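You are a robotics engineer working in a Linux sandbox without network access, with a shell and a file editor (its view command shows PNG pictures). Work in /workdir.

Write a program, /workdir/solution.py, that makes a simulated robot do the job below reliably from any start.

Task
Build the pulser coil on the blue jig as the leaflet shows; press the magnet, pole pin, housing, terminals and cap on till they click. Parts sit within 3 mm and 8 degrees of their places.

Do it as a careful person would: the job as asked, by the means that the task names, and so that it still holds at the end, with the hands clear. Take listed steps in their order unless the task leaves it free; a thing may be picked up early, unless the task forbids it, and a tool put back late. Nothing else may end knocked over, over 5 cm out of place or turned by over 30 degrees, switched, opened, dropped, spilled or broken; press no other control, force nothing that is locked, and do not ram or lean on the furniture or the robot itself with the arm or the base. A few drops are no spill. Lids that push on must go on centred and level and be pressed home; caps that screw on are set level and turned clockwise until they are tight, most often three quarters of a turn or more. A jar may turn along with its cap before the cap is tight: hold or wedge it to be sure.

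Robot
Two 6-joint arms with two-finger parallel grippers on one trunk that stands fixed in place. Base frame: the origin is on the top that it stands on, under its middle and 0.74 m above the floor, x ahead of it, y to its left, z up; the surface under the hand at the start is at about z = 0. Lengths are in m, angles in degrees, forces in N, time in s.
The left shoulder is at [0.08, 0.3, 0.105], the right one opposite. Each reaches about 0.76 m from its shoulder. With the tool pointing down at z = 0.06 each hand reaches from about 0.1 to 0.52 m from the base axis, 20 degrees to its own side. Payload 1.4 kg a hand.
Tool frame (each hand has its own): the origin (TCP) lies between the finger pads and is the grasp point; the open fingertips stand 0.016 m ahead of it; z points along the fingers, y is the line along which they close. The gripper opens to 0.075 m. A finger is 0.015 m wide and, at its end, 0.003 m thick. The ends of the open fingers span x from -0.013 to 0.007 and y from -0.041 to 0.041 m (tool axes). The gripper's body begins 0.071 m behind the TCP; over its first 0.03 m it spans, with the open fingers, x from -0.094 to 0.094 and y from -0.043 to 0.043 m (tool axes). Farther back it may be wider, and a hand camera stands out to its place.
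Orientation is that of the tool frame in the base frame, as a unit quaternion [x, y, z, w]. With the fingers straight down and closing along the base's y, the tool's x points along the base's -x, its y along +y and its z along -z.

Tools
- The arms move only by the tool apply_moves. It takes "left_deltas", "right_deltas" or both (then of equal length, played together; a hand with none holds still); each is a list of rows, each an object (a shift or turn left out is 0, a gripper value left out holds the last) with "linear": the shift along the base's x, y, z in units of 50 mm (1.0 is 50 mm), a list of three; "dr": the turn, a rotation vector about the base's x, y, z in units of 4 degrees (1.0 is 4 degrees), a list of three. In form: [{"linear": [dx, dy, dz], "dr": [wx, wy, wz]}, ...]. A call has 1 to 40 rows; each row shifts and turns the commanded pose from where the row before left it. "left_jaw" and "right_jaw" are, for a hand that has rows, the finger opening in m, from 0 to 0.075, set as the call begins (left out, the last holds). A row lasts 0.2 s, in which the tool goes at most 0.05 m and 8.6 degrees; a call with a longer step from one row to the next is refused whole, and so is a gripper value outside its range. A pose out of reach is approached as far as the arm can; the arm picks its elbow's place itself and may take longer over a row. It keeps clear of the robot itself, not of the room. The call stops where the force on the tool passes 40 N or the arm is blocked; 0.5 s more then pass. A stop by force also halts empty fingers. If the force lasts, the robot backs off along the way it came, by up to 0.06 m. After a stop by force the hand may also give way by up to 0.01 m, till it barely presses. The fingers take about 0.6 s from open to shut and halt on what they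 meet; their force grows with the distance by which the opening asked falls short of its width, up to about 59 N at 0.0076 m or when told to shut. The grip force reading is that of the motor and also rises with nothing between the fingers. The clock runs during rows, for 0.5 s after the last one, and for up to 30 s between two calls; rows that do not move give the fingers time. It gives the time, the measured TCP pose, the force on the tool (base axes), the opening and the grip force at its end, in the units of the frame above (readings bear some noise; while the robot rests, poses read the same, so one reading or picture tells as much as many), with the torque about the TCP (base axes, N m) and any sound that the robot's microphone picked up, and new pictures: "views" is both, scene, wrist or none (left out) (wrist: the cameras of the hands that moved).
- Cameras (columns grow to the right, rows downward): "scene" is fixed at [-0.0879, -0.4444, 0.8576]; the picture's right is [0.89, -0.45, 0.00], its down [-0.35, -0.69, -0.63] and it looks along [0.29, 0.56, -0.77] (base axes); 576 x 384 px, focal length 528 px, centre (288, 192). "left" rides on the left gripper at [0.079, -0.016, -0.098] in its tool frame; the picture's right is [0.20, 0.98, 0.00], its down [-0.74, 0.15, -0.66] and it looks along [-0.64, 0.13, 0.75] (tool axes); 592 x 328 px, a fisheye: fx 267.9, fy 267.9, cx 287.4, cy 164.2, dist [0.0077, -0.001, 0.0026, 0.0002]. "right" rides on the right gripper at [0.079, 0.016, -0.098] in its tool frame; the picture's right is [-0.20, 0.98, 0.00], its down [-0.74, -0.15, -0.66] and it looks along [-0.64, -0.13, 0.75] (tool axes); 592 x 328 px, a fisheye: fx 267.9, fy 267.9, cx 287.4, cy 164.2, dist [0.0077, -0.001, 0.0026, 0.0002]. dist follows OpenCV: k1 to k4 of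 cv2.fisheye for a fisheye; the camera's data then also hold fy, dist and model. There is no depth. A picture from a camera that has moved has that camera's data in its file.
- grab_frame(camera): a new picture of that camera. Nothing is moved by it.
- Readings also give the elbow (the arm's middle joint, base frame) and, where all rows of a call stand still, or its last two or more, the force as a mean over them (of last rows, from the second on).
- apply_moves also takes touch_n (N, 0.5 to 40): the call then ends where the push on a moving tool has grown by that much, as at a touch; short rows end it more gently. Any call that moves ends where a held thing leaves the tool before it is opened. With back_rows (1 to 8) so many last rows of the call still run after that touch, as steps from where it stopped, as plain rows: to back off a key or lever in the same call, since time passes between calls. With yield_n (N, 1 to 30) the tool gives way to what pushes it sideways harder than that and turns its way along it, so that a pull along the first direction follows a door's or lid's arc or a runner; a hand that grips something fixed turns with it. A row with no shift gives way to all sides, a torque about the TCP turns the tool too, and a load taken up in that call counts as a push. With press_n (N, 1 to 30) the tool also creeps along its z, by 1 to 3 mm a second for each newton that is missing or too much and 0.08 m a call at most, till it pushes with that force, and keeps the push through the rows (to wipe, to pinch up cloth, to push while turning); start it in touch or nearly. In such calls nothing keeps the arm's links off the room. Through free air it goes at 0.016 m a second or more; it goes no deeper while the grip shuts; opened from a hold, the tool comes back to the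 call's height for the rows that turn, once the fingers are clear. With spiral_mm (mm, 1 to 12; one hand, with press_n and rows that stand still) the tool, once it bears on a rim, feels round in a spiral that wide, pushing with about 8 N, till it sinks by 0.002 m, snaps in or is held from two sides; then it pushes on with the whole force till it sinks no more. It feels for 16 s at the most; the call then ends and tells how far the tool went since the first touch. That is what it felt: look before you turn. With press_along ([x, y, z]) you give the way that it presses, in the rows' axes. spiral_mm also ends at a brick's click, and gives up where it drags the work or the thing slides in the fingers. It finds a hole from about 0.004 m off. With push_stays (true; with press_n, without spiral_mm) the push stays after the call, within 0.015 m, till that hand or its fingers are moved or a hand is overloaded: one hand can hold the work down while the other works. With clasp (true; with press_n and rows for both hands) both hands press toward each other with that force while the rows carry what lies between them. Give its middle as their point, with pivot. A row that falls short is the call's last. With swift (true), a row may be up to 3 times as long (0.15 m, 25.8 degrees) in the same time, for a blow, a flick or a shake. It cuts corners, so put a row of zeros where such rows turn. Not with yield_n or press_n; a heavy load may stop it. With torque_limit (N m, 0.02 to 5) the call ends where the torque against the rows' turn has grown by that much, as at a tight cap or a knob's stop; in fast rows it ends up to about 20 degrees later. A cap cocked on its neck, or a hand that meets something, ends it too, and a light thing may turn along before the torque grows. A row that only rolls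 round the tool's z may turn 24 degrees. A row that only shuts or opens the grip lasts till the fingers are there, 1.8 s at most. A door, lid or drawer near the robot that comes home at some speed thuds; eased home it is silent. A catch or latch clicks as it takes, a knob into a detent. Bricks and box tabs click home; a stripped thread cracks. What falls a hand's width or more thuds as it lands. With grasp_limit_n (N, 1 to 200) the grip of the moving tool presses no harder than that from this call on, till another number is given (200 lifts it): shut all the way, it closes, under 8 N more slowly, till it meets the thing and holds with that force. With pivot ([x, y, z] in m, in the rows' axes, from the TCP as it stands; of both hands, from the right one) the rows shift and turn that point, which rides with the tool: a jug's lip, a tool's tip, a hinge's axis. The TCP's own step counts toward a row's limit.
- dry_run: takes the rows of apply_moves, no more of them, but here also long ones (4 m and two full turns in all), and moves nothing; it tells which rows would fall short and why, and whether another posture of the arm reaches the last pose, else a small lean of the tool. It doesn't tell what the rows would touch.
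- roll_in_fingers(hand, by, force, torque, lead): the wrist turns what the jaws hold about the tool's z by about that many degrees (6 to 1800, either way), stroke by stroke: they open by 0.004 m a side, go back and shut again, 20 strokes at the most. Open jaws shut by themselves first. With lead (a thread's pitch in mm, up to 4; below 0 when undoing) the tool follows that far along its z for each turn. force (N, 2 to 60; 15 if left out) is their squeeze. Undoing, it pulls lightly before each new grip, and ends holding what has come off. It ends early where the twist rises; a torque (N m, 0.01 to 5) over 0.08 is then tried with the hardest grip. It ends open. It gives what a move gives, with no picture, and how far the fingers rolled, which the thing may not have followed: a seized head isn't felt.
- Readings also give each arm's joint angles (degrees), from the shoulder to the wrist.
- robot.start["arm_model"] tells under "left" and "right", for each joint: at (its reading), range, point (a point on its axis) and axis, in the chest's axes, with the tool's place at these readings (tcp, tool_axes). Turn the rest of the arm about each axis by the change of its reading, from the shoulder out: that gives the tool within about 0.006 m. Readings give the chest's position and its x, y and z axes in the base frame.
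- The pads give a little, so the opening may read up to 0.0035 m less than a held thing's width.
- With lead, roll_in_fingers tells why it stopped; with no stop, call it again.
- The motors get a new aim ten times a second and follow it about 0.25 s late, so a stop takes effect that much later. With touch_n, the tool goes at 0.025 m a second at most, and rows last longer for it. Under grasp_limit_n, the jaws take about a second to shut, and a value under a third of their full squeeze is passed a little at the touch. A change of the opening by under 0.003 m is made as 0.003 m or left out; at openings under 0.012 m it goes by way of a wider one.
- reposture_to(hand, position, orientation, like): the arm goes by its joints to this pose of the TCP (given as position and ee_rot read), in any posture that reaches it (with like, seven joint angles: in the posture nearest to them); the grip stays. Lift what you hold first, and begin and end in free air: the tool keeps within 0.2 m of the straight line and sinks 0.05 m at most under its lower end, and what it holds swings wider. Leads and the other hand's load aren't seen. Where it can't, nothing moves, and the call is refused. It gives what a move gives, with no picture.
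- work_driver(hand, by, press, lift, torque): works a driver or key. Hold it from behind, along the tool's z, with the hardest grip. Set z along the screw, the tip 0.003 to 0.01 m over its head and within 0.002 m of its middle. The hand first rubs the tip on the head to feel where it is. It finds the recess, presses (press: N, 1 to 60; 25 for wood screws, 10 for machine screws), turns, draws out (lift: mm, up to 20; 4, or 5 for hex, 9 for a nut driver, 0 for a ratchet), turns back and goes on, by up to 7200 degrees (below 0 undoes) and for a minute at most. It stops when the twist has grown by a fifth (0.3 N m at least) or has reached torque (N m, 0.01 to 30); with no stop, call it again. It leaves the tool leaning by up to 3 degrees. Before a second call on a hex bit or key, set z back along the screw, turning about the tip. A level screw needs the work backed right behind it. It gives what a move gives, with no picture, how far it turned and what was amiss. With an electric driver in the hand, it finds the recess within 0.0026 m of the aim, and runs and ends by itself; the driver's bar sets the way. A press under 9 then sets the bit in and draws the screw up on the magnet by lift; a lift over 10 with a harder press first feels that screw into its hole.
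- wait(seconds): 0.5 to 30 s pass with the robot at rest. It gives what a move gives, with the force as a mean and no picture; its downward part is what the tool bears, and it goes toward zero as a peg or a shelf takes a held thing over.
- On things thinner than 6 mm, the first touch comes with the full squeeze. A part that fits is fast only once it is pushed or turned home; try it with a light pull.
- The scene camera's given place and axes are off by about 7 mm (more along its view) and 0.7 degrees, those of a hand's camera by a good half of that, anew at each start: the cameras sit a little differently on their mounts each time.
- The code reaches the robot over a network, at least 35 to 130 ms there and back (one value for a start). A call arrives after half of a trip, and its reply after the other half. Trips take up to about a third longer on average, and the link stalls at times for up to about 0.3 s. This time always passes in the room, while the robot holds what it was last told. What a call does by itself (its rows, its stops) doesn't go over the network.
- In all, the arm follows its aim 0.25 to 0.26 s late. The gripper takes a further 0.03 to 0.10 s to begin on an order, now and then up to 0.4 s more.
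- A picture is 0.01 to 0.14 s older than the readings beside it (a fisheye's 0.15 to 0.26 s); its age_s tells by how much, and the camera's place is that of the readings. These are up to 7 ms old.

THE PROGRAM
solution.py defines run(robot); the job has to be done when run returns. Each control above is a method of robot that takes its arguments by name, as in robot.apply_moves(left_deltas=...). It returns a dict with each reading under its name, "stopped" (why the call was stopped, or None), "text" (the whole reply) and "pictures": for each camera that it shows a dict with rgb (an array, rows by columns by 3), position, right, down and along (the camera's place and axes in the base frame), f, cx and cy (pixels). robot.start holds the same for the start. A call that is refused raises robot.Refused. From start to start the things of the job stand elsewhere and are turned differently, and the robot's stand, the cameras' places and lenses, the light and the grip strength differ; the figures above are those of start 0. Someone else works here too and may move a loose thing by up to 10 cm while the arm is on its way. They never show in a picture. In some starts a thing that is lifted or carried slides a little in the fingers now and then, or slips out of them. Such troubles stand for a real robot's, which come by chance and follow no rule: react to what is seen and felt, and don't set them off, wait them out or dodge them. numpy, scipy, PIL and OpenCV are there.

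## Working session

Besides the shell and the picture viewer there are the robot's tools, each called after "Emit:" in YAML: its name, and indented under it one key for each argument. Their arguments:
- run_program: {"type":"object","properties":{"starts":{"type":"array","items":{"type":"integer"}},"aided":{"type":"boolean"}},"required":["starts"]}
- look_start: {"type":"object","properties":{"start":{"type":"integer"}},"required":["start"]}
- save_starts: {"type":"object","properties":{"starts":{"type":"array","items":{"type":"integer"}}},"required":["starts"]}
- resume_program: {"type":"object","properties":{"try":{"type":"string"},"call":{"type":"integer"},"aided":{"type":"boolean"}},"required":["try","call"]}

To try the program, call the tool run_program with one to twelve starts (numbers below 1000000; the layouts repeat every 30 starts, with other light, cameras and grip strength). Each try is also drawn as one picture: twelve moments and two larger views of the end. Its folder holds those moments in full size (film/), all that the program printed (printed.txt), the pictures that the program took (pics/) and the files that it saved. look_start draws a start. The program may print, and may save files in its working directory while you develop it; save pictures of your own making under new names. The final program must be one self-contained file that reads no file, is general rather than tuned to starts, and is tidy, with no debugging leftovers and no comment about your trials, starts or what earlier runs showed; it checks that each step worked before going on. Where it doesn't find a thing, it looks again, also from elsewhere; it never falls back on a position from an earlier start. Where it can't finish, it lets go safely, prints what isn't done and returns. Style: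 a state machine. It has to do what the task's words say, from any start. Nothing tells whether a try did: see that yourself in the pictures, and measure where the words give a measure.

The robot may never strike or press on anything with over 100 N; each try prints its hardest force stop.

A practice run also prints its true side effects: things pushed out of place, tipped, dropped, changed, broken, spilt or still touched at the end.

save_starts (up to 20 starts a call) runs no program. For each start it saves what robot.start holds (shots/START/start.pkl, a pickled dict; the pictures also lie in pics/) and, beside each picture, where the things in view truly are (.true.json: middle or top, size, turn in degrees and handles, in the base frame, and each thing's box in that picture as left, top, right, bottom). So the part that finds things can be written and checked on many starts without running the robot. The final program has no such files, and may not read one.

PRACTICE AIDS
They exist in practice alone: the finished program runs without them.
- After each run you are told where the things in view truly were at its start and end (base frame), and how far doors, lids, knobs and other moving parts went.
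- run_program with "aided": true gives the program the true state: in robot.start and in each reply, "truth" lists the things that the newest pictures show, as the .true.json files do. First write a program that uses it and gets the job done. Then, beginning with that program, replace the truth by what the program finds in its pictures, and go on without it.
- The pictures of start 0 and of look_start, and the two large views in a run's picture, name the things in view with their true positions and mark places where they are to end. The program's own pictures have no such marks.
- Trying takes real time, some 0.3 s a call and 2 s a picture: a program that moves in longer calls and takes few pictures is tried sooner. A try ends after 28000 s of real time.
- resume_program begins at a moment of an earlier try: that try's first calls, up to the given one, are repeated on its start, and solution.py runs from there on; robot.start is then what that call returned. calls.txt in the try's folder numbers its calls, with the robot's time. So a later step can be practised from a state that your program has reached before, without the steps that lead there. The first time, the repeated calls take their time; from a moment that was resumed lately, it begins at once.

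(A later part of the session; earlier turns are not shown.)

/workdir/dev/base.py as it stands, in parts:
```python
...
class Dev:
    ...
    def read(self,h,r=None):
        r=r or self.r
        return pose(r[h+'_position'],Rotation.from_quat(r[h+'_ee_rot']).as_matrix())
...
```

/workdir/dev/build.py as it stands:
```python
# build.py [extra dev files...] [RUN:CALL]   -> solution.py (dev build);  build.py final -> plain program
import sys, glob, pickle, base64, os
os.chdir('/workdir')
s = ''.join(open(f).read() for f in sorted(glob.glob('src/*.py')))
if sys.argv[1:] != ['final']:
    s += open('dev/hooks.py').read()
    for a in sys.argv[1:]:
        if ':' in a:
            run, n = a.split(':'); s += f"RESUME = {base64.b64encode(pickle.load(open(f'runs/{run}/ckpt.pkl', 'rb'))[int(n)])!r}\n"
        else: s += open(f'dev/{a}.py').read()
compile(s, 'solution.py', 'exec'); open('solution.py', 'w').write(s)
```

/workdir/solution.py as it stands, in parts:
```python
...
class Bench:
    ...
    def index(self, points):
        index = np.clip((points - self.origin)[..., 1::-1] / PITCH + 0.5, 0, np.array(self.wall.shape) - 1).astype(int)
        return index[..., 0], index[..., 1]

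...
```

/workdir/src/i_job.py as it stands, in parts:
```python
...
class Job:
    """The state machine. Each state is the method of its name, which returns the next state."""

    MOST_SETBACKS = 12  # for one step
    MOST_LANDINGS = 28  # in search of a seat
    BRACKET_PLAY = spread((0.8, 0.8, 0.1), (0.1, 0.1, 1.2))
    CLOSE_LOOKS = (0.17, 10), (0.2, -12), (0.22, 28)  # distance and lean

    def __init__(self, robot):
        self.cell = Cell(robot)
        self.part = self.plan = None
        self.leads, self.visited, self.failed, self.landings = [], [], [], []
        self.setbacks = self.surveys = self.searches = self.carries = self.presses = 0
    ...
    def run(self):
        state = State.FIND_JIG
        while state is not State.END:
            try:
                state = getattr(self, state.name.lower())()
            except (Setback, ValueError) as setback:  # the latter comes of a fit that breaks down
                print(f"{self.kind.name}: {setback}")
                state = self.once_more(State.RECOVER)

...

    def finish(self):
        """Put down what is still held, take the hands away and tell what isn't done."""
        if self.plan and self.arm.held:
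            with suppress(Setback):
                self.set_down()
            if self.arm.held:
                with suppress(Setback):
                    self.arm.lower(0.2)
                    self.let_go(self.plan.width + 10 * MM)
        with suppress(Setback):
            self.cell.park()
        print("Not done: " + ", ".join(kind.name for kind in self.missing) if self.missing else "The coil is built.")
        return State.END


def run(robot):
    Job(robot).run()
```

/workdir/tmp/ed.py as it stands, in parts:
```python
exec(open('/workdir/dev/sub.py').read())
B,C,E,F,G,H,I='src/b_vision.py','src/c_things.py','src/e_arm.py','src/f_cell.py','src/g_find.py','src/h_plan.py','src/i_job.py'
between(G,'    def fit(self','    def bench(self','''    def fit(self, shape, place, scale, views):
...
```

```bash
cd /workdir && cat src/f_cell.py src/h_plan.py
```

```text
# --------------------------------------------------------------------------- the workplace

@lru_cache(maxsize=32)
def hand_points(narrow, wide):
    """Points on the hand, in tool axes, while its jaws go between two openings (mm)."""
    points = list(product(np.linspace(-94, 94, 11), np.linspace(-45, 45, 5), (-71, -120)))
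    points += product((-105, -55, -5), (-40, 0, 40), (-160, -200))
    for z in (15, 11, 6, 0, -7, -15, -25, -36, -48, -60):
        back = np.interp(z, (-62, 15), (-72, -6.9))
        outer = wide / 2 + np.interp(z, (-62, -12, 15), (28, 7.6, 2.9))
        points += product(np.linspace(back, 6.4, 6), (-outer, -narrow / 2, narrow / 2, outer), [z])
    return np.array(points) * MM


class Cell:
    """The robot at its bench, and all that it knows of both."""

    def __init__(self, robot):
        self.link, self.belief = Link(robot), Belief()
        self.arms = [Arm(name, self.link, self.belief) for name in ("right", "left")]
        self.parked = set()
        self.jig = self.strap = self.rig = self.bench = None
        self.boards, self.loose, self.built = [], [], []

    def photo(self, arm):
        view = View(self.link.call("grab_frame", camera=arm.name)["pictures"][arm.name])
        view.pose = arm.camera.pose()
        view.blockers = [(arm.fingers.shape, inverse(arm.camera.local()), 0.8 * MM)]
        return view

    @property
    def fixtures(self):
        return [self.jig, self.strap, *self.boards]

    @property
    def things(self):
        return self.fixtures + self.built + self.loose

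    def sight(self, arm, view, thing, least=0.3):
        """Look for a thing in a hand's new picture and, if it is there, learn from it."""
        seen = view.in_blue() if thing is self.jig else copy(view) if thing is arm.fingers else view
        if thing is arm.fingers:
            seen.blockers = []
        found = thing.find(arm.camera, seen, self.things + [arm.held] * bool(arm.held), least)
        view.pose = arm.camera.pose()
        return found

    def sight_carried(self, arm, view):
        """Look at the part in a hand. If it fits far better elsewhere, it has slid in the fingers."""
        before, outcomes = self.belief.state(), []
        swivel = 0 if arm.held.kind.round else 8
        for slide, doubt in ((spread(0, 0), 0), (spread((2.5, 0, 3), (0, swivel, 0)), 0.1)):
            self.belief.restore(before)
            self.belief.loosen(arm.held, slide)
            found = self.sight(arm, view, arm.held)
            outcomes.append(((found.merit if found else 0.25) - doubt, self.belief.state()))
        self.belief.restore(max(outcomes, key=first)[1])

    def glimpse_jig(self, arm, view):
        """Take in roughly where a hand's picture has the jig, so that its edges can be found."""
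        def where():
            return inverse(arm.camera.pose()) @ self.jig.pose()

        if (place := spot_jig(view)) is not None:
            rates = self.belief.rates(where, arm.camera.keys + self.jig.keys)[:3]
            self.belief.measure(rates, gap(where(), inverse(view.pose) @ place)[:3], [6 * MM] * 3)

    def touches(self, thing, corners, height):
        """Take in that the lowest of these corners of a thing is at this height."""
        def where():
            return pose(min(apply(thing.pose(), corners), key=lambda point: point[2]))

        rates = self.belief.rates(where, thing.keys)[2:3]
        self.belief.measure(rates, [height - where()[2, 3]], [0.4 * MM])

    def risk(self, tool, points, but=None):
        """A measure of how near points that ride on a tool come to anything: 3 for a touch."""
        margin = 0.07 * np.maximum(FINGERTIP[0, 2] - points[:, 2], 0)
        points = apply(tool, points)
        gaps = [4 * (points[:, 2] - margin).min(), (self.bench.wall_distance(points) - margin).min(),
                norm(apply(tool, HAND_CAMERA)[:2]) - TRUNK_FOOT]
        near = [thing for thing in self.things if thing is not but and norm(thing.position - tool[:3, 3]) < 0.22]
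        gaps += [thing.distance(points, margin, 4 if thing in (self.strap, *self.boards) else 1).min()
                 for thing in near + [self.rig] * bool(self.rig)]
        return 3 * np.exp(-np.array(gaps) / (2.5 * MM)).sum()

    def lowest_route(self, arm, goal, tucked):
        """The lowest route to a goal that keeps the hand and its load well clear, and what risk is left."""
        if not self.bench:
            return 0, arm.route(goal, min(arm.pose()[2, 3], goal[2, 3]), tucked)
        points, routes = np.r_[hand_points(0, 75), hand_points(25, 50)], []
        if arm.held:
            points = np.r_[hand_points(0, round(arm.opening / MM) + 5), apply(arm.held.local(), arm.held.shape.corners)]
        with suppress(Setback):
            for height in np.arange(0.075 if arm.held else 0.06, 0.16, 0.015):
                route = arm.route(goal, height, tucked)
                level = [shifted(a, -UP * 8 * MM) for a in [arm.pose(), *route] if a[2, 3] > height - MM]
                level += [shifted(a, gap(a, b) / 2) for a, b in zip(level, level[1:])]
                routes.append((max(self.risk(a, points) for a in level), route))
                if routes[-1][0] < 0.1:
                    break
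        return min(routes, key=first, default=(np.inf, None))

    def way(self, arm, goal):
        """The safest route to a goal that the arm may take; None if there is none."""
        if arm.stopped:
            arm.lift(0.02)
        routes = []
        for tucked in (False, True):
            with suppress(Setback):
                risk, route = self.lowest_route(arm, arm.within_reach(goal), tucked)
                if risk < 20 and arm.may_follow(route):
                    routes.append((risk, route))
                if routes and risk < 0.5:
                    break
        return min(routes, key=first)[1] if routes else None

    def travel(self, arm, route, **options):
        if not route:
            raise Setback(f"there is no way for the {arm.name} arm")
        self.parked.discard(arm)
        arm.move(route, rest=1, **options)
        if norm(gap(arm.aim, arm.reading)[:3]) > 15 * MM:
            raise Setback(f"something holds the {arm.name} arm back")

    def park(self, but=None):
        for arm in self.arms:
            if arm is not but and arm not in self.parked:
                out = arm.side * 12 * DEG
                self.travel(arm, self.way(arm, hand_pose(arm.chain.foot + towards(out) * arm.HANDY + UP * 0.14, out)))
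                self.parked.add(arm)

    def go(self, arm, goal, **options):
        self.park(but=arm)
        self.travel(arm, self.way(arm, goal), **options)

    def look_at(self, arm, point, distance, lean, swing=0.0):
        """A picture of a point from this far, just ahead of the fingertips; swing turns the hand.
        None if the arm can't get there."""
        tool = hand_pose(point, bearing(point - arm.chain.foot) - arm.side * swing * DEG, lean * DEG)
        tool = tool @ pose(-apply(arm.camera.local(), unit(np.array([0, -0.22, 1])) * distance))
        try:
            tool = arm.within_reach(tool, 30 * DEG)
        except Setback:
            return None
        if self.bench and self.risk(tool, hand_points(0, 75)) > 1:
            return None
        self.park(but=arm)
        if not (route := self.way(arm, tool)):
            return None
        self.travel(arm, route, jaw=0.075)
        return self.photo(arm)

    def look_around(self, stations):
        """Pictures from those stations that can be reached, placed by the jig where they show it."""
        for arm, *station in stations:
            if view := self.look_at(arm, *station):
                self.sight(arm, view, self.jig, 0.5)
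                yield view

    def add_jig(self, place):
        self.jig = Thing(self.belief, place, spread((14, 14, 0.3), (0.05, 0.05, 2.5)), JIG)
        self.strap = Thing(Belief(), pose(UP * (STRAP_TOP - JIG_TOP)), spread(0, 0), STRAP, self.jig)

    def add_loose(self, kind, place):
        tilt, heading = (0.2, 0.01) if kind.round and abs(place[2, 2]) > 0.9 else (1, 3)
        self.loose.append(Thing(self.belief, place, spread((3, 3, 0.5), (tilt, tilt, heading)), kind.shape, kind=kind))
        return self.loose[-1]


# ------------------------------------------------------------------------ choosing a grip

@dataclass
class Plan:
    """How to take a part, and where to."""

    arm: Arm
    grip: np.ndarray  # the tool's pose in the part's frame
    width: float  # of the part between the fingers
    opening: float
    cost: float
    hold: np.ndarray = None  # the same grip in the frame that the part has on the jig
    spot: np.ndarray = None  # or else the tool's pose for setting it down on the bench

    @property
    def steep(self):
        """Whether the fingers stand at a steep angle to the part's axis, as on a lying terminal."""
        return self.grip[2, 2] > -np.cos(40 * DEG)


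class Planner:
    """Finds a way to bring a part to its seat or, failing that, into a better pose on the bench."""

    LEANS = np.array([-36, -30, -20, -10, 0, 10, 20, 30, 36]) * DEG

    def __init__(self, cell, part, seat, failed=(), setbacks=0):
        self.cell, self.part, self.seat, self.failed = cell, part, seat, failed
        self.too_risky = 9 + 2 * setbacks
        self.kind, self.place = part.kind, part.pose()
        self.quarters = round(tilt_of(self.place) / (np.pi / 2))

    def best(self):
        grips = sorted(self.grips(), key=lambda plan: plan.cost)
        for finish in (self.to_seat, self.to_its_foot, self.to_free_spot):
            plans = (finish(grip) for grip in grips if self.can_take(grip))
            while some := list(islice(filter(None, plans), 16)):
                for plan in sorted(some, key=lambda plan: plan.cost):
                    end = plan.spot if plan.hold is None else self.seat @ plan.hold
                    self.cell.park(but=plan.arm)
                    if all(self.cell.way(plan.arm, goal) for goal in (self.place @ plan.grip, end)):
                        return plan
        raise Setback("neither hand can take it where it lies")

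    def grips(self):
        if self.kind.round and self.quarters != 1:
            axes = [towards(angle) for angle in np.arange(24) * 15 * DEG]
        else:
            axes = [axis for axis in (*np.eye(3), *-np.eye(3)) if abs(self.place[2, :3] @ axis) < 0.45]
        for axis, lean in product(axes, self.LEANS):
            across = self.place[:3, :3] @ axis
            down = unit(across * across[2] - UP)
            rotation = np.c_[np.cross(across, down), across, down] @ turn(-ACROSS * lean)
            full = (*self.kind.size, self.kind.height)[np.abs(axis).argmax()]
            for grip, width in self.stretches(self.grip_at(self.place[:3, :3].T @ rotation), full):
                risk, opening, tool = self.safest(self.place @ grip, width)
                for arm in self.cell.arms * int(risk < self.too_risky):
                    repeats = sum(np.exp(-norm(gap(tool, other)[3:]) / 0.6) for other in self.failed)
                    cost = risk + self.strain(arm, tool) + 2 * repeats + 1.5 * np.log(width / self.kind.size[1]) ** 2
                    yield Plan(arm, inverse(self.place) @ tool, width, opening, cost)

    def stretches(self, grip, width):
        """Where along the part the fingers may take it, and how wide it is there.
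        From the head's side they take a pin by its head; a lying terminal can be moved by a peg."""
        if self.kind is PIN and grip[2, 2] > 0.2:
            grip, width = shifted(grip, -UP * 6 * MM), max(width, PIN_HEAD * MM)
        yield grip, width
        if self.kind is TERMINAL and abs(grip[2, 0]) > 0.97:
            for along in (-13.5 * MM, 13.5 * MM):
                yield shifted(grip, UP * (along - apply(grip, FINGERTIP)[:, 2].mean())), PEG * MM

    def fits(self, tool, width):
        """Whether the jaws can shut to this width without meeting a wider stretch of the part."""
        corners = apply(inverse(tool) @ self.place, self.kind.shape.corners)
        return finger_shape(round(width / MM) + 4).distance(corners).min() > 1.2 * MM

    def safest(self, tool, width):
        """Where it is tight, the jaws open less and grip a little off the part's middle, or higher up."""
        short = self.kind.shape.lowest(self.place) + 0.6 * MM - apply(tool, FINGERTIP)[:, 2].min()
        options = [(np.inf, width, tool)]
        for up, off in product((0, 3) if self.quarters else (0,), (0, -3, 3)):
            aside = shifted(tool, UP * (max(short, 0) + up * MM) + np.cross(tool[:3, 1], UP) * off * MM)
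            for play in (10, 6.5, 4.5) if self.fits(aside, width) else ():
                opening, handicap = width + play * MM, 12 / play - 1.2 + abs(off) / 2 + up / 1.5
                if len(options) == 1 or handicap < min(map(first, options)) < 100:
                    options.append((self.risk(aside, width, opening) + handicap, opening, aside))
        return min(options, key=first)

    def grip_at(self, rotation):
        """The tool's pose in the part's frame when it is turned like this."""
        tips = FINGERTIP @ rotation.T
        onward = UP if rotation[2, 2] > 0.2 else -UP
        position = (rotation[:, 2] * 7.8 * MM - tips.mean(0)) * [1, 1, 0]
        return pose(position + onward * (self.kind.height / 2 - self.kind.bare - (tips @ onward).max()), rotation)

    def risk(self, tool, narrow, wide):
        return self.cell.risk(tool, hand_points(round(narrow / MM), round(wide / MM)), self.part)

    @staticmethod
    def strain(arm, tool):
        """How awkward a pose is for an arm."""
        out = (tool[:3, 3] - arm.chain.foot)[:2]
        roll = wrapped(bearing(tool[:3, 1]) - bearing(out) - np.pi / 2)
        lean = np.arcsin(tool[2, 0])
        return (roll / 1.4) ** 2 + max(lean, -1.5 * lean) / 0.4 + ((norm(out) - 0.31) / 0.17) ** 2

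    @staticmethod
    def can_lower(arm, tool, height):
        return all(arm.room(shifted(tool, UP * z)) > 3 * DEG for z in (0, height))

    def can_take(self, plan):
        return self.can_lower(plan.arm, self.place @ plan.grip, 0.035)

    def to_seat(self, plan):
        if plan.steep and (self.kind is not TERMINAL or plan.grip[2, 2] > -np.cos(62 * DEG)):
            return None
        if self.kind is PIN and plan.grip[2, 0] < -np.sin(25 * DEG):  # the camera would see it too flatly to centre it
            return None
        options = []
        for angle in np.arange(0, 360, 15 if self.kind.round else 180) * DEG:
            hold = pose(rotation=turn(UP * angle)) @ plan.grip
            cost = self.strain(plan.arm, self.seat @ hold)
            if cost < 7:
                options.append((cost + self.risk(self.seat @ hold, plan.width, plan.width + 6 * MM), hold))
        for cost, hold in sorted(options, key=first):
            if cost < self.too_risky and self.can_lower(plan.arm, self.seat @ hold, self.kind.travel + 0.012):
                return replace(plan, hold=hold, cost=plan.cost + cost)
        return None

    def to_its_foot(self, plan):
        """Tip it so far that it falls a quarter turn nearer to upright. A terminal wouldn't stand."""
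        return self.to_bench(plan, self.quarters - 1) if self.quarters and self.kind is not TERMINAL else None

    def to_free_spot(self, plan):
        return self.to_bench(plan, self.quarters)

    def put_away(self, plan):
        """The tool's pose for setting down a part that is in the hand."""
        plan = replace(plan, grip=inverse(self.part.local()))
        for quarters in range(3):
            if way := self.to_bench(plan, quarters):
                return way.spot
        raise Setback("there is no room to set it down")

    def to_bench(self, plan, quarters):
        options = []
        for (handicap, spot), roll, lean in product(self.free_spots[plan.arm], np.arange(-100, 101, 20) * DEG, self.LEANS):
            place = hand_pose(spot, bearing(spot - plan.arm.chain.foot) + roll, lean) @ inverse(plan.grip)
            askew = abs(tilt_of(place) - quarters * np.pi / 2)
            if askew < (12 if quarters == self.quarters == 1 else 30) * DEG:
                place = shifted(place, -UP * self.kind.shape.lowest(place))
                tool = place @ plan.grip
                cost = handicap + askew / (5 * DEG) + self.strain(plan.arm, tool) + self.risk(tool, plan.width, plan.width + 20 * MM)
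                options.append((cost + (self.righting(place) if quarters == 1 else 0), tool))
        for cost, tool in sorted(options, key=first):
            if self.can_lower(plan.arm, tool, 0.03):
                return replace(plan, spot=tool, cost=plan.cost + cost)
        return None

    def righting(self, place):
        """The cost of the steep grip that stands the part up once it lies like this."""
        tool = hand_pose(place[:3, 3] + UP * 2 * MM, bearing(-place[:3, 2]), self.LEANS[-1]) @ pose(-FINGERTIP.mean(0))
        width = self.kind.size[0]
        return min(self.strain(arm, tool) for arm in self.cell.arms) + min(self.risk(tool, width, width + 10 * MM), 15)

    @cached_property
    def free_spots(self):
        """For each arm, some handy spots of bare bench with much room around them, and a handicap for each."""
        spots, room = self.cell.bench.bare_spots()
        room = np.minimum(room, spots[:, 0] - 0.13)
        for thing in self.cell.things:
            room = np.minimum(room, thing.distance(spots))
        best = {arm: [] for arm in self.cell.arms}
        for arm in best:
            handicaps = 200 * np.maximum(0.05 - room, 0) + 20 * (np.abs(norm(spots - arm.chain.foot) - 0.32)
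                                                                 + np.maximum(norm(spots - [0.24, 0, 0]) - 0.08, 0))
            for _ in range(3):
                best[arm].append((handicaps.min(), spots[handicaps.argmin()]))
                handicaps[norm(spots - spots[handicaps.argmin()]) < 0.04] = np.inf
        return best
```

```bash
cd /workdir && cat src/g_find.py
```

```text
# -------------------------------------------------------------------------- finding things

PITCH = 2 * MM  # of the grids that are laid over the bench
SURVEYED = 0.3, 0.4  # how far the bench is searched around the jig


def grid(middle, half, height=0.0):
    x, y = np.meshgrid(*(m + np.arange(-h, h, PITCH) for m, h in zip(middle, half)))
    return np.dstack([x, y, 0 * x + height])


def best_cover(image, points, half):
    """Where on a grid a rectangle has the image's highest mean: that mean and the rectangle's pose."""
    offsets, options = grid((0, 0), [norm(half)] * 2), []
    for heading in np.arange(0, 180, 3) * DEG:
        inside = np.float32((np.abs(offsets @ turn(UP * heading))[..., :2] < half).all(-1))
        cover = cv2.filter2D(image, -1, inside / inside.sum(), borderType=cv2.BORDER_CONSTANT)
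        options.append((cover.max(), heading, cover.argmax()))
    cover, heading, index = max(options)
    return cover, pose(points.reshape(-1, 3)[index], turn(UP * heading))


def opened(mask, size):
    return cv2.morphologyEx(np.uint8(mask), cv2.MORPH_OPEN, np.ones(np.broadcast_to(size, 2), np.uint8))


def closed(mask, size):
    return 1 - opened(np.pad(1 - mask, size, constant_values=1), size)[size:-size, size:-size]


def largest_patch(mask):
    _, labels, stats, _ = cv2.connectedComponentsWithStats(np.uint8(mask))
    return np.uint8(labels == 1 + np.argmax([*stats[1:, cv2.CC_STAT_AREA], 0]))


def spot_jig(view):
    """The rough pose of the jig, if this picture shows it."""
    points = grid((0.3, 0), (0.22, 0.3), 0.75 * JIG_TOP)
    pixels, seen = view.sees(points)
    blue = np.float32((cv2.remap(view.in_blue().rgb, pixels, None, cv2.INTER_LINEAR) > 50) & (seen > 0))
    cover, place = best_cover(cv2.GaussianBlur(blue, (0, 0), 2), points, JIG.points.max((0, 1))[:2])
    return shifted(place, UP * 0.25 * JIG_TOP) if cover > 0.7 else None


class Bench:
    """Where the bench is, where it is bare, and the wall that the leaflet makes at its back."""

    def __init__(self, origin, top, bare, walled):
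        self.room, before, behind = (cv2.distanceTransform(mask, cv2.DIST_L2, 5) * PITCH
                                     for mask in (bare, 1 - walled, walled))
        self.origin, self.wall, self.top = origin, before - behind, (top > 0) & (before > 5 * MM)

    def index(self, points):
        index = np.clip((points - self.origin)[..., 1::-1] / PITCH + 0.5, 0, np.array(self.wall.shape) - 1).astype(int)
        return index[..., 0], index[..., 1]

    def bears(self, points):
        return self.top[self.index(points)]

    def wall_distance(self, points):
        """The wall is taken to lean back from its foot."""
        return 0.87 * self.wall[self.index(points - AHEAD * 0.5 * points[..., 2:])]

    def bare_spots(self):
        """Some points of bare bench, and how much room each has."""
        rows, columns = np.array(np.nonzero(self.room[::4, ::4])) * 4
        return self.origin + np.c_[columns, rows, 0 * rows] * PITCH, self.room[rows, columns]


@dataclass(eq=False)
class Lead:
    """A place where a part seems to lie. A merit above zero seldom comes by chance."""

    LIKELY, SURE = -0.11, 0.12

    kind: Kind
    place: np.ndarray
    merit: float
    inspected: bool = False

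    @property
    def promise(self):
        return self.merit + 0.1 * (not self.inspected)

    def near(self, point, reach):
        return norm((self.place[:3, 3] - point)[:2]) < reach


class Finder:
    """Finds things in several pictures, which it lays together on a grid over the bench."""

    SHIFTS = np.array([s for s in product(range(-8, 9), repeat=2) if norm(s) < 8.5]) * 1.6 * MM

    def __init__(self, cell, views, doubt, points):
        self.cell, self.views, self.doubt, self.points = cell, views, doubt, points
        self.lay_out()

    def lay_out(self):
        self.level = self.level_at(self.points)
        self.seen = [view.sees(self.points + UP * (self.level[..., None] + BOARD_TOP)) for view in self.views]

    def level_at(self, points):
        """The height of what lies under these points."""
        return np.max([(thing.distance(points * [1, 1, 0] + UP * 2 * MM) < 0) * thing.position[2]
                       for thing in self.cell.fixtures], axis=0)

    def is_plain(self, points):
        """Whether these points are on the bench but off the strap, which is as grey as some parts."""
        return self.cell.bench.bears(points) & (self.cell.strap.distance(points * [1, 1, 0]) > 3 * MM)

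    def paint(self, view, name):
        """A paint in a view, but for where the known parts are."""
        image = np.float32(view.paints[name]) / 255
        for part in self.cell.built + self.cell.loose:
            pixels = view.project(apply(part.pose(), part.shape.corners))
            if view.shows(pixels).any():
                hull = cv2.convexHull(np.int32(pixels.round()))
                cv2.polylines(cv2.fillConvexPoly(image, hull, 0), [hull], True, 0, 14 if name == "steel" else 5)
        return image

    def mosaic(self, paint):
        total = sum(cv2.remap(self.paint(view, paint), pixels, None, cv2.INTER_LINEAR) * weight
                    for view, (pixels, weight) in zip(self.views, self.seen))
        return np.float32(total / (sum(weight for _, weight in self.seen) + 0.2))

    def best_views(self, points, count):
        """Some views that show these points well, and from different sides."""
        merits = np.array([view.sees(points)[1].mean() * (view.sees(points)[1] > 0).mean() ** 3 for view in self.views])
        eyes = np.array([view.pose[:3, 3] for view in self.views])
        merits *= self.cell.bench.wall_distance(np.linspace(eyes, points.mean(0), 20)).min(0) > 0
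        rays, best = unit(eyes - points.mean(0)), []
        while len(best) < count and merits.max() > 0.05:
            best.append(self.views[merits.argmax()])
            merits = merits * np.minimum(norm(rays - rays[merits.argmax()]) / 0.6, 1)
        return best

    def fit(self, shape, place, scale, views):
        """A shape fitted to these views, how well it fits them, and the cameras' poses that suit it."""
        belief = Belief()
        thing = Thing(belief, place, scale, shape)
        cameras = [Thing(belief, view.pose, self.doubt) for view in views]
        found = [thing.find(camera, view.evened, self.cell.things, 0.15) for camera, view in zip(cameras, views)]
        gain = sum(each.share * (each.merit - 0.3) for each in found if each)
        merit = 0.3 + gain / sum(0.4 + 0.6 * each.share if each else 1 for each in found)
        return thing, merit - 0.07 * (len(views) == 1), [camera.pose() for camera in cameras]

    def bench(self):
        bare, wood, blue, grey = (self.mosaic(paint) for paint in ("bench", "wood", "blue", "grey"))
        walled = (grey + blue > bare + wood + 0.25) & (self.points[..., 0] > self.cell.jig.position[0] + 0.1)
        walled[:3] = walled[-3:] = False
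        walled = largest_patch(closed(opened(closed(opened(walled, 5), 5), (45, 7)), 21))
        top = closed(opened(bare + wood + blue > 0.4, 7), 45) & (norm(self.points) > TRUNK_FOOT)
        for arm in self.cell.arms:
            top &= (np.abs(self.points - arm.chain.foot)[..., :2] > ARM_FOOT).any(-1)
        return Bench(self.points[0, 0].copy(), top, np.uint8(bare > 0.4), np.maximum.accumulate(walled, axis=1))

    def find_boards(self):
        """The boards lie where rectangles of their sizes cover the most wood.
        The tall test rig stands on the wood that is left."""
        wood, details = self.mosaic("wood") - 0.5, self.mosaic("detail")
        for shape in BOARDS:
            cover, place = best_cover(wood, self.points + UP * BOARD_TOP, shape.corners.max(0)[:2])
            if cover > 0.2:
                ends = place, place @ pose(rotation=turn(UP * np.pi))
                sockets = [shape.distance(apply(inverse(end), self.points + UP * 1.5 * BOARD_TOP)) for end in ends]
                place = ends[np.argmax([details[distance < 2 * MM].sum() for distance in sockets])]
                board = Thing(Belief(), place, spread(0, 0), shape)
                self.refit(board, spread((3, 3, 0.1), (0.05, 0.05, 1.5)))
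                wood[board.distance(self.points) < 5 * MM] = -0.5
                self.cell.boards.append(board)
        behind = self.points[..., 0] > self.cell.jig.position[0]
        foot = self.points[largest_patch((wood > -0.2) & behind & (self.cell.bench.wall > 0)) > 0]
        if len(foot) > 150:
            self.cell.rig = Thing(Belief(), pose(foot.min(0) - RIG.corners.min(0)), spread(0, 0), RIG)
        self.lay_out()

    def refit(self, board, scale):
        """Make a board and the views that show its edges agree."""
        edges = apply(board.pose(), board.shape.points[:, 0])
        if views := [view for view in self.views if view.sees(edges)[1].mean() > 0.3]:
            fitted, _, cameras = self.fit(board.shape, board.place, scale, views)
            board.place = fitted.pose()
            for view, camera in zip(views, cameras):
                view.pose = camera

    def candidates(self, kind, count):
        """Points of the bench where the pictures have a patch of a part's paint and size."""
        paint, size = self.mosaic(kind.paint), kind.radius / PITCH
        paint -= cv2.morphologyEx(paint, cv2.MORPH_OPEN, cv2.getStructuringElement(cv2.MORPH_ELLIPSE, (int(3 * size) | 1,) * 2))
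        paint *= np.float32(0.3 + 0.7 * self.is_plain(self.points))
        merit = cv2.GaussianBlur(paint, (0, 0), size / 3.5) - 0.8 * cv2.GaussianBlur(paint, (0, 0), size * 1.2)
        for board in self.cell.boards:
            merit *= board.distance(self.points + UP * 2 * BOARD_TOP) > 5 * MM
        merit *= self.cell.bench.bears(self.points)
        for _ in range(count):
            index = np.unravel_index(merit.argmax(), merit.shape)
            if merit[index] < 0.04:
                return
            yield self.points[index] + UP * self.level[index]
            merit[norm(self.points - self.points[index]) < 0.9 * kind.radius] = 0

    def poses_at(self, kind, point):
        """The ways a part may lie at this point; a large one may have one side up on an edge."""
        places = [pose(point - UP * kind.shape.lowest(pose(rotation=rest)), rest) for rest in kind.rests]
        near = norm((self.points - point)[..., :2]) < kind.radius + 4 * MM
        uphill = (self.level[near] - self.level[near].mean()) @ self.points[near]
        if not kind.round and np.ptp(self.level[near]) > 5 * MM:
            tilt = np.cross(unit(uphill), UP) * BOARD_TOP / (1.2 * kind.radius)
            places += [shifted(place, np.r_[0, 0, 6 * MM - point[2], tilt]) for place in places if place[2, 2] > 0.9]
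        return places

    def glance(self, kind, place, views):
        """Slide a part's outline over these views: how well it fits at best, and where."""
        scores, spots = [], []
        for view in views:
            local = inverse(view.pose) @ place
            outline = Outline(view.evened, kind.shape, local, [])
            if len(outline.at) < 5:
                return 0, place
            shifts = self.SHIFTS * view.focal / norm(local[:3, 3])
            swept = outline.sweep(shifts)
            scores.append(swept.max() - 0.6 * swept.mean())
            spots.append(view.on_level(view.pixels(local[:3, 3]) + shifts[swept.argmax()], place[2, 3]))
        place = pose(np.median(spots, axis=0), place[:3, :3])
        discord = 0.01 * norm(spots - place[:3, 3]).mean() / self.doubt[0]
        return np.mean(scores) - discord + (self.stands_out(kind, place, views) if kind is PIN else 0), place

    def painted(self, kind, place, views):
        """How much of a part at this place has its paint."""
        points = apply(place, kind.shape.corners * (0.5 if kind.round else 0.4))
        return np.mean([np.percentile(cv2.remap(self.paint(view, kind.paint), np.float32(view.project(points))[None],
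                                                None, cv2.INTER_LINEAR), 70) for view in views])

    def stands_out(self, kind, place, views):
        """The merit of a grey part at this place for being greyer than what lies around it."""
        points, back = grid(place[:2, 3], [kind.radius + 0.03] * 2, kind.shape.lowest(place) - MM), inverse(place)
        plain, contrasts = self.is_plain(points), []
        for view in views:
            pixels, seen = view.sees(points)
            grey = cv2.remap(self.paint(view, "grey"), pixels, None, cv2.INTER_LINEAR)
            part, fringe, around = (kind.shape.hides(apply(back, view.pose[:3, 3]), apply(back, points), margin * MM)
                                    & plain & (seen > 0) for margin in (0, 2, 7))
            contrasts.append(np.subtract(*(grey[area].sum() / (area.sum() + 8) for area in (part, around & ~fringe))))
        return 0.3 * min(np.mean(contrasts) - 0.38, 0.2)

    def settled(self, kind, part):
        """A fitted part's pose once it rests on the surface that suits it best."""
        place, slot = part.pose(), part.belief.slots[part]
        askew = min((turn_between(place[:3, :3] @ rest[2], UP) for rest in kind.rests), key=norm)
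        if kind.round or norm(askew) < 4.5 * DEG:
            place = shifted(place, np.r_[0, 0, 0, askew])
        slope, options = part.belief.cov[slot[2], slot[:3]], []
        supports = [(None, 0), (self.cell.strap, BOLT_TOP)] + [(thing, thing.position[2]) for thing in self.cell.fixtures]
        for support, level in supports:
            rise = level - kind.shape.lowest(place)
            there = shifted(place, slope / slope[2] * rise)
            body, under = apply(there, kind.shape.points[:, 0]), np.r_[there[:2, 3], level]
            sunk = max(0, *(-thing.distance(body).min() for thing in self.cell.fixtures))
            afloat = min(level, abs(support.distance(under))) if support else 0
            options.append((rise ** 2 / slope[2] / 2 + (sunk ** 2 + afloat ** 2) / MM ** 2, there))
        return min(options, key=first)

    @staticmethod
    def hollows(kind, place, views):
        """How plainly a cap or a housing at this place has its holes where the pictures are dark."""
        half, total = kind.shape.corners.max(0), 0
        for view in views:
            def light(face, *alongs, way=AHEAD):
                spots = apply(place, [face * half + way * x * MM for x in alongs])
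                return np.log(cv2.remap(view.rgb, np.float32(view.project(spots))[None], None, cv2.INTER_LINEAR).mean() + 25)

            eye = unit(apply(inverse(place), view.pose[:3, 3]))
            if kind is CAP:
                end = UP * np.sign(eye)
                darker = -end[2] * (light(end, -5.4, 5.4, way=unit(np.cross(eye, UP))) - light(end, -1, 1) - 0.15)
            elif eye[2] > 0:
                darker = light(UP, -10, -8, 8, 10) - light(UP, -1, 1) - 0.1
            else:
                walls = [light(face * np.sign(eye), 0) for face in (AHEAD, ACROSS)]
                darker = np.average(walls, weights=eye[:2] ** 2) - light(-UP, -12, -6, 6, 12) - 0.25
            total += max(abs(eye[2]) - 0.15, 0) * darker
        return total

    def judged(self, kind, place, views):
        """How well a part fits near this pose, and its exact pose."""
        beside = min(thing.distance(place[:3, 3]) for thing in self.cell.fixtures) < kind.radius + 5 * MM
        tilt = 7 if beside and not kind.round else 0.7
        scale = spread((2.5, 2.5, 4 if beside else 0.5), (tilt, tilt, 6))
        part, merit, cameras = self.fit(kind.shape, place, scale, views)
        if kind in (HOUSING, CAP):
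            sides = [part.pose() @ pose(rotation=turn(AHEAD * angle * DEG)) for angle in range(0, 360, 180 if kind.round else 90)]
            if index := np.argmax([self.hollows(kind, side, map(View.moved_to, views, cameras)) for side in sides]):
                part, merit, cameras = self.fit(kind.shape, sides[index], scale, views)
        views = list(map(View.moved_to, views, cameras))
        if kind is not PIN:
            merit += min(self.painted(kind, part.pose(), views) - 0.4, 0)
        if kind.paint not in HUES:
            merit += self.stands_out(kind, part.pose(), views)
        misfit, place = self.settled(kind, part)
        merit -= 0.02 * (place[2, 2] < 0.5) + 0.004 * misfit
        among_plugs = self.cell.rig and abs(place[1, 3] - self.cell.rig.position[1]) < RIG.corners[:, 1].max()
        return Lead(kind, place, merit - kind.chance - 0.08 * bool(among_plugs))

    def leads(self, kind, count):
        """Where such a part may lie that isn't known yet, the likeliest place first."""
        fits, leads = [], []
        for point in self.candidates(kind, count * (2 if kind is PIN else 1)):
            views = self.best_views(point + kind.shape.corners[::7] + UP * kind.height / 2, 3)
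            glances = [self.glance(kind, place, views[:2]) for place in self.poses_at(kind, point) if views]
            places = [place for _, place in sorted(glances, key=lambda glance: -glance[0])]
            upright = [place for place in places[3:] if place[2, 2] > 0.9]
            fits += [self.judged(kind, place, views) for place in places[:3] + upright[:1]]
            if any(fit.merit > Lead.SURE for fit in fits):
                break
        for lead in sorted(fits, key=lambda fit: -fit.merit):
            if all(norm(gap(lead.place, other.place)[:2]) > 1.5 * kind.radius for other in leads):
                leads.append(lead)
        return leads
```

```bash
cd /workdir && cat dev/sub.py | head -20 && python3 - <<'EOF'
p='src/i_job.py'; s=open(p).read()
s=s.replace("""            except (Setback, ValueError) as setback:  # the latter comes of a fit that breaks down
""","""            except self.TROUBLES as setback:
""")
s=s.replace("""    MOST_SETBACKS = 12  # for one step
""","""    TROUBLES = Setback, ValueError  # the latter comes of a fit that breaks down
    MOST_SETBACKS = 12  # for one step
""")
a=s.index("    def finish(self):"); b=s.index("def run(robot)")
s=s[:a]+s[a:b].replace("suppress(Setback)","suppress(*self.TROUBLES)")+s[b:]
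open(p,'w').write(s)
EOF
sed -n '/def finish/,$p' src/i_job.py; python3 dev/build.py aid && timeout 500 python3 dev/fake.py 011_start33 | tail -3; python3 dev/build.py; grep -c "class Recorder" solution.py
```

```text
def sub(f,a,b):
    f='/workdir/'+f; s=open(f).read(); assert s.count(a)==1,(f,a,s.count(a)); open(f,'w').write(s.replace(a,b))
def between(f,a,z,b):
    f='/workdir/'+f; s=open(f).read(); assert s.count(a)==1,(f,a,s.count(a)); i=s.index(a); j=s.index(z,i+len(a)); open(f,'w').write(s[:i]+b+s[j:])
    def finish(self):
        """Put down what is still held, take the hands away and tell what isn't done."""
        if self.plan and self.arm.held:
            with suppress(*self.TROUBLES):
                self.set_down()
            if self.arm.held:
                with suppress(*self.TROUBLES):
                    self.arm.lower(0.2)
                    self.let_go(self.plan.width + 10 * MM)
        with suppress(*self.TROUBLES):
            self.cell.park()
        print("Not done: " + ", ".join(kind.name for kind in self.missing) if self.missing else "The coil is built.")
        return State.END


def run(robot):
    Job(robot).run()
The coil is built.
1
```

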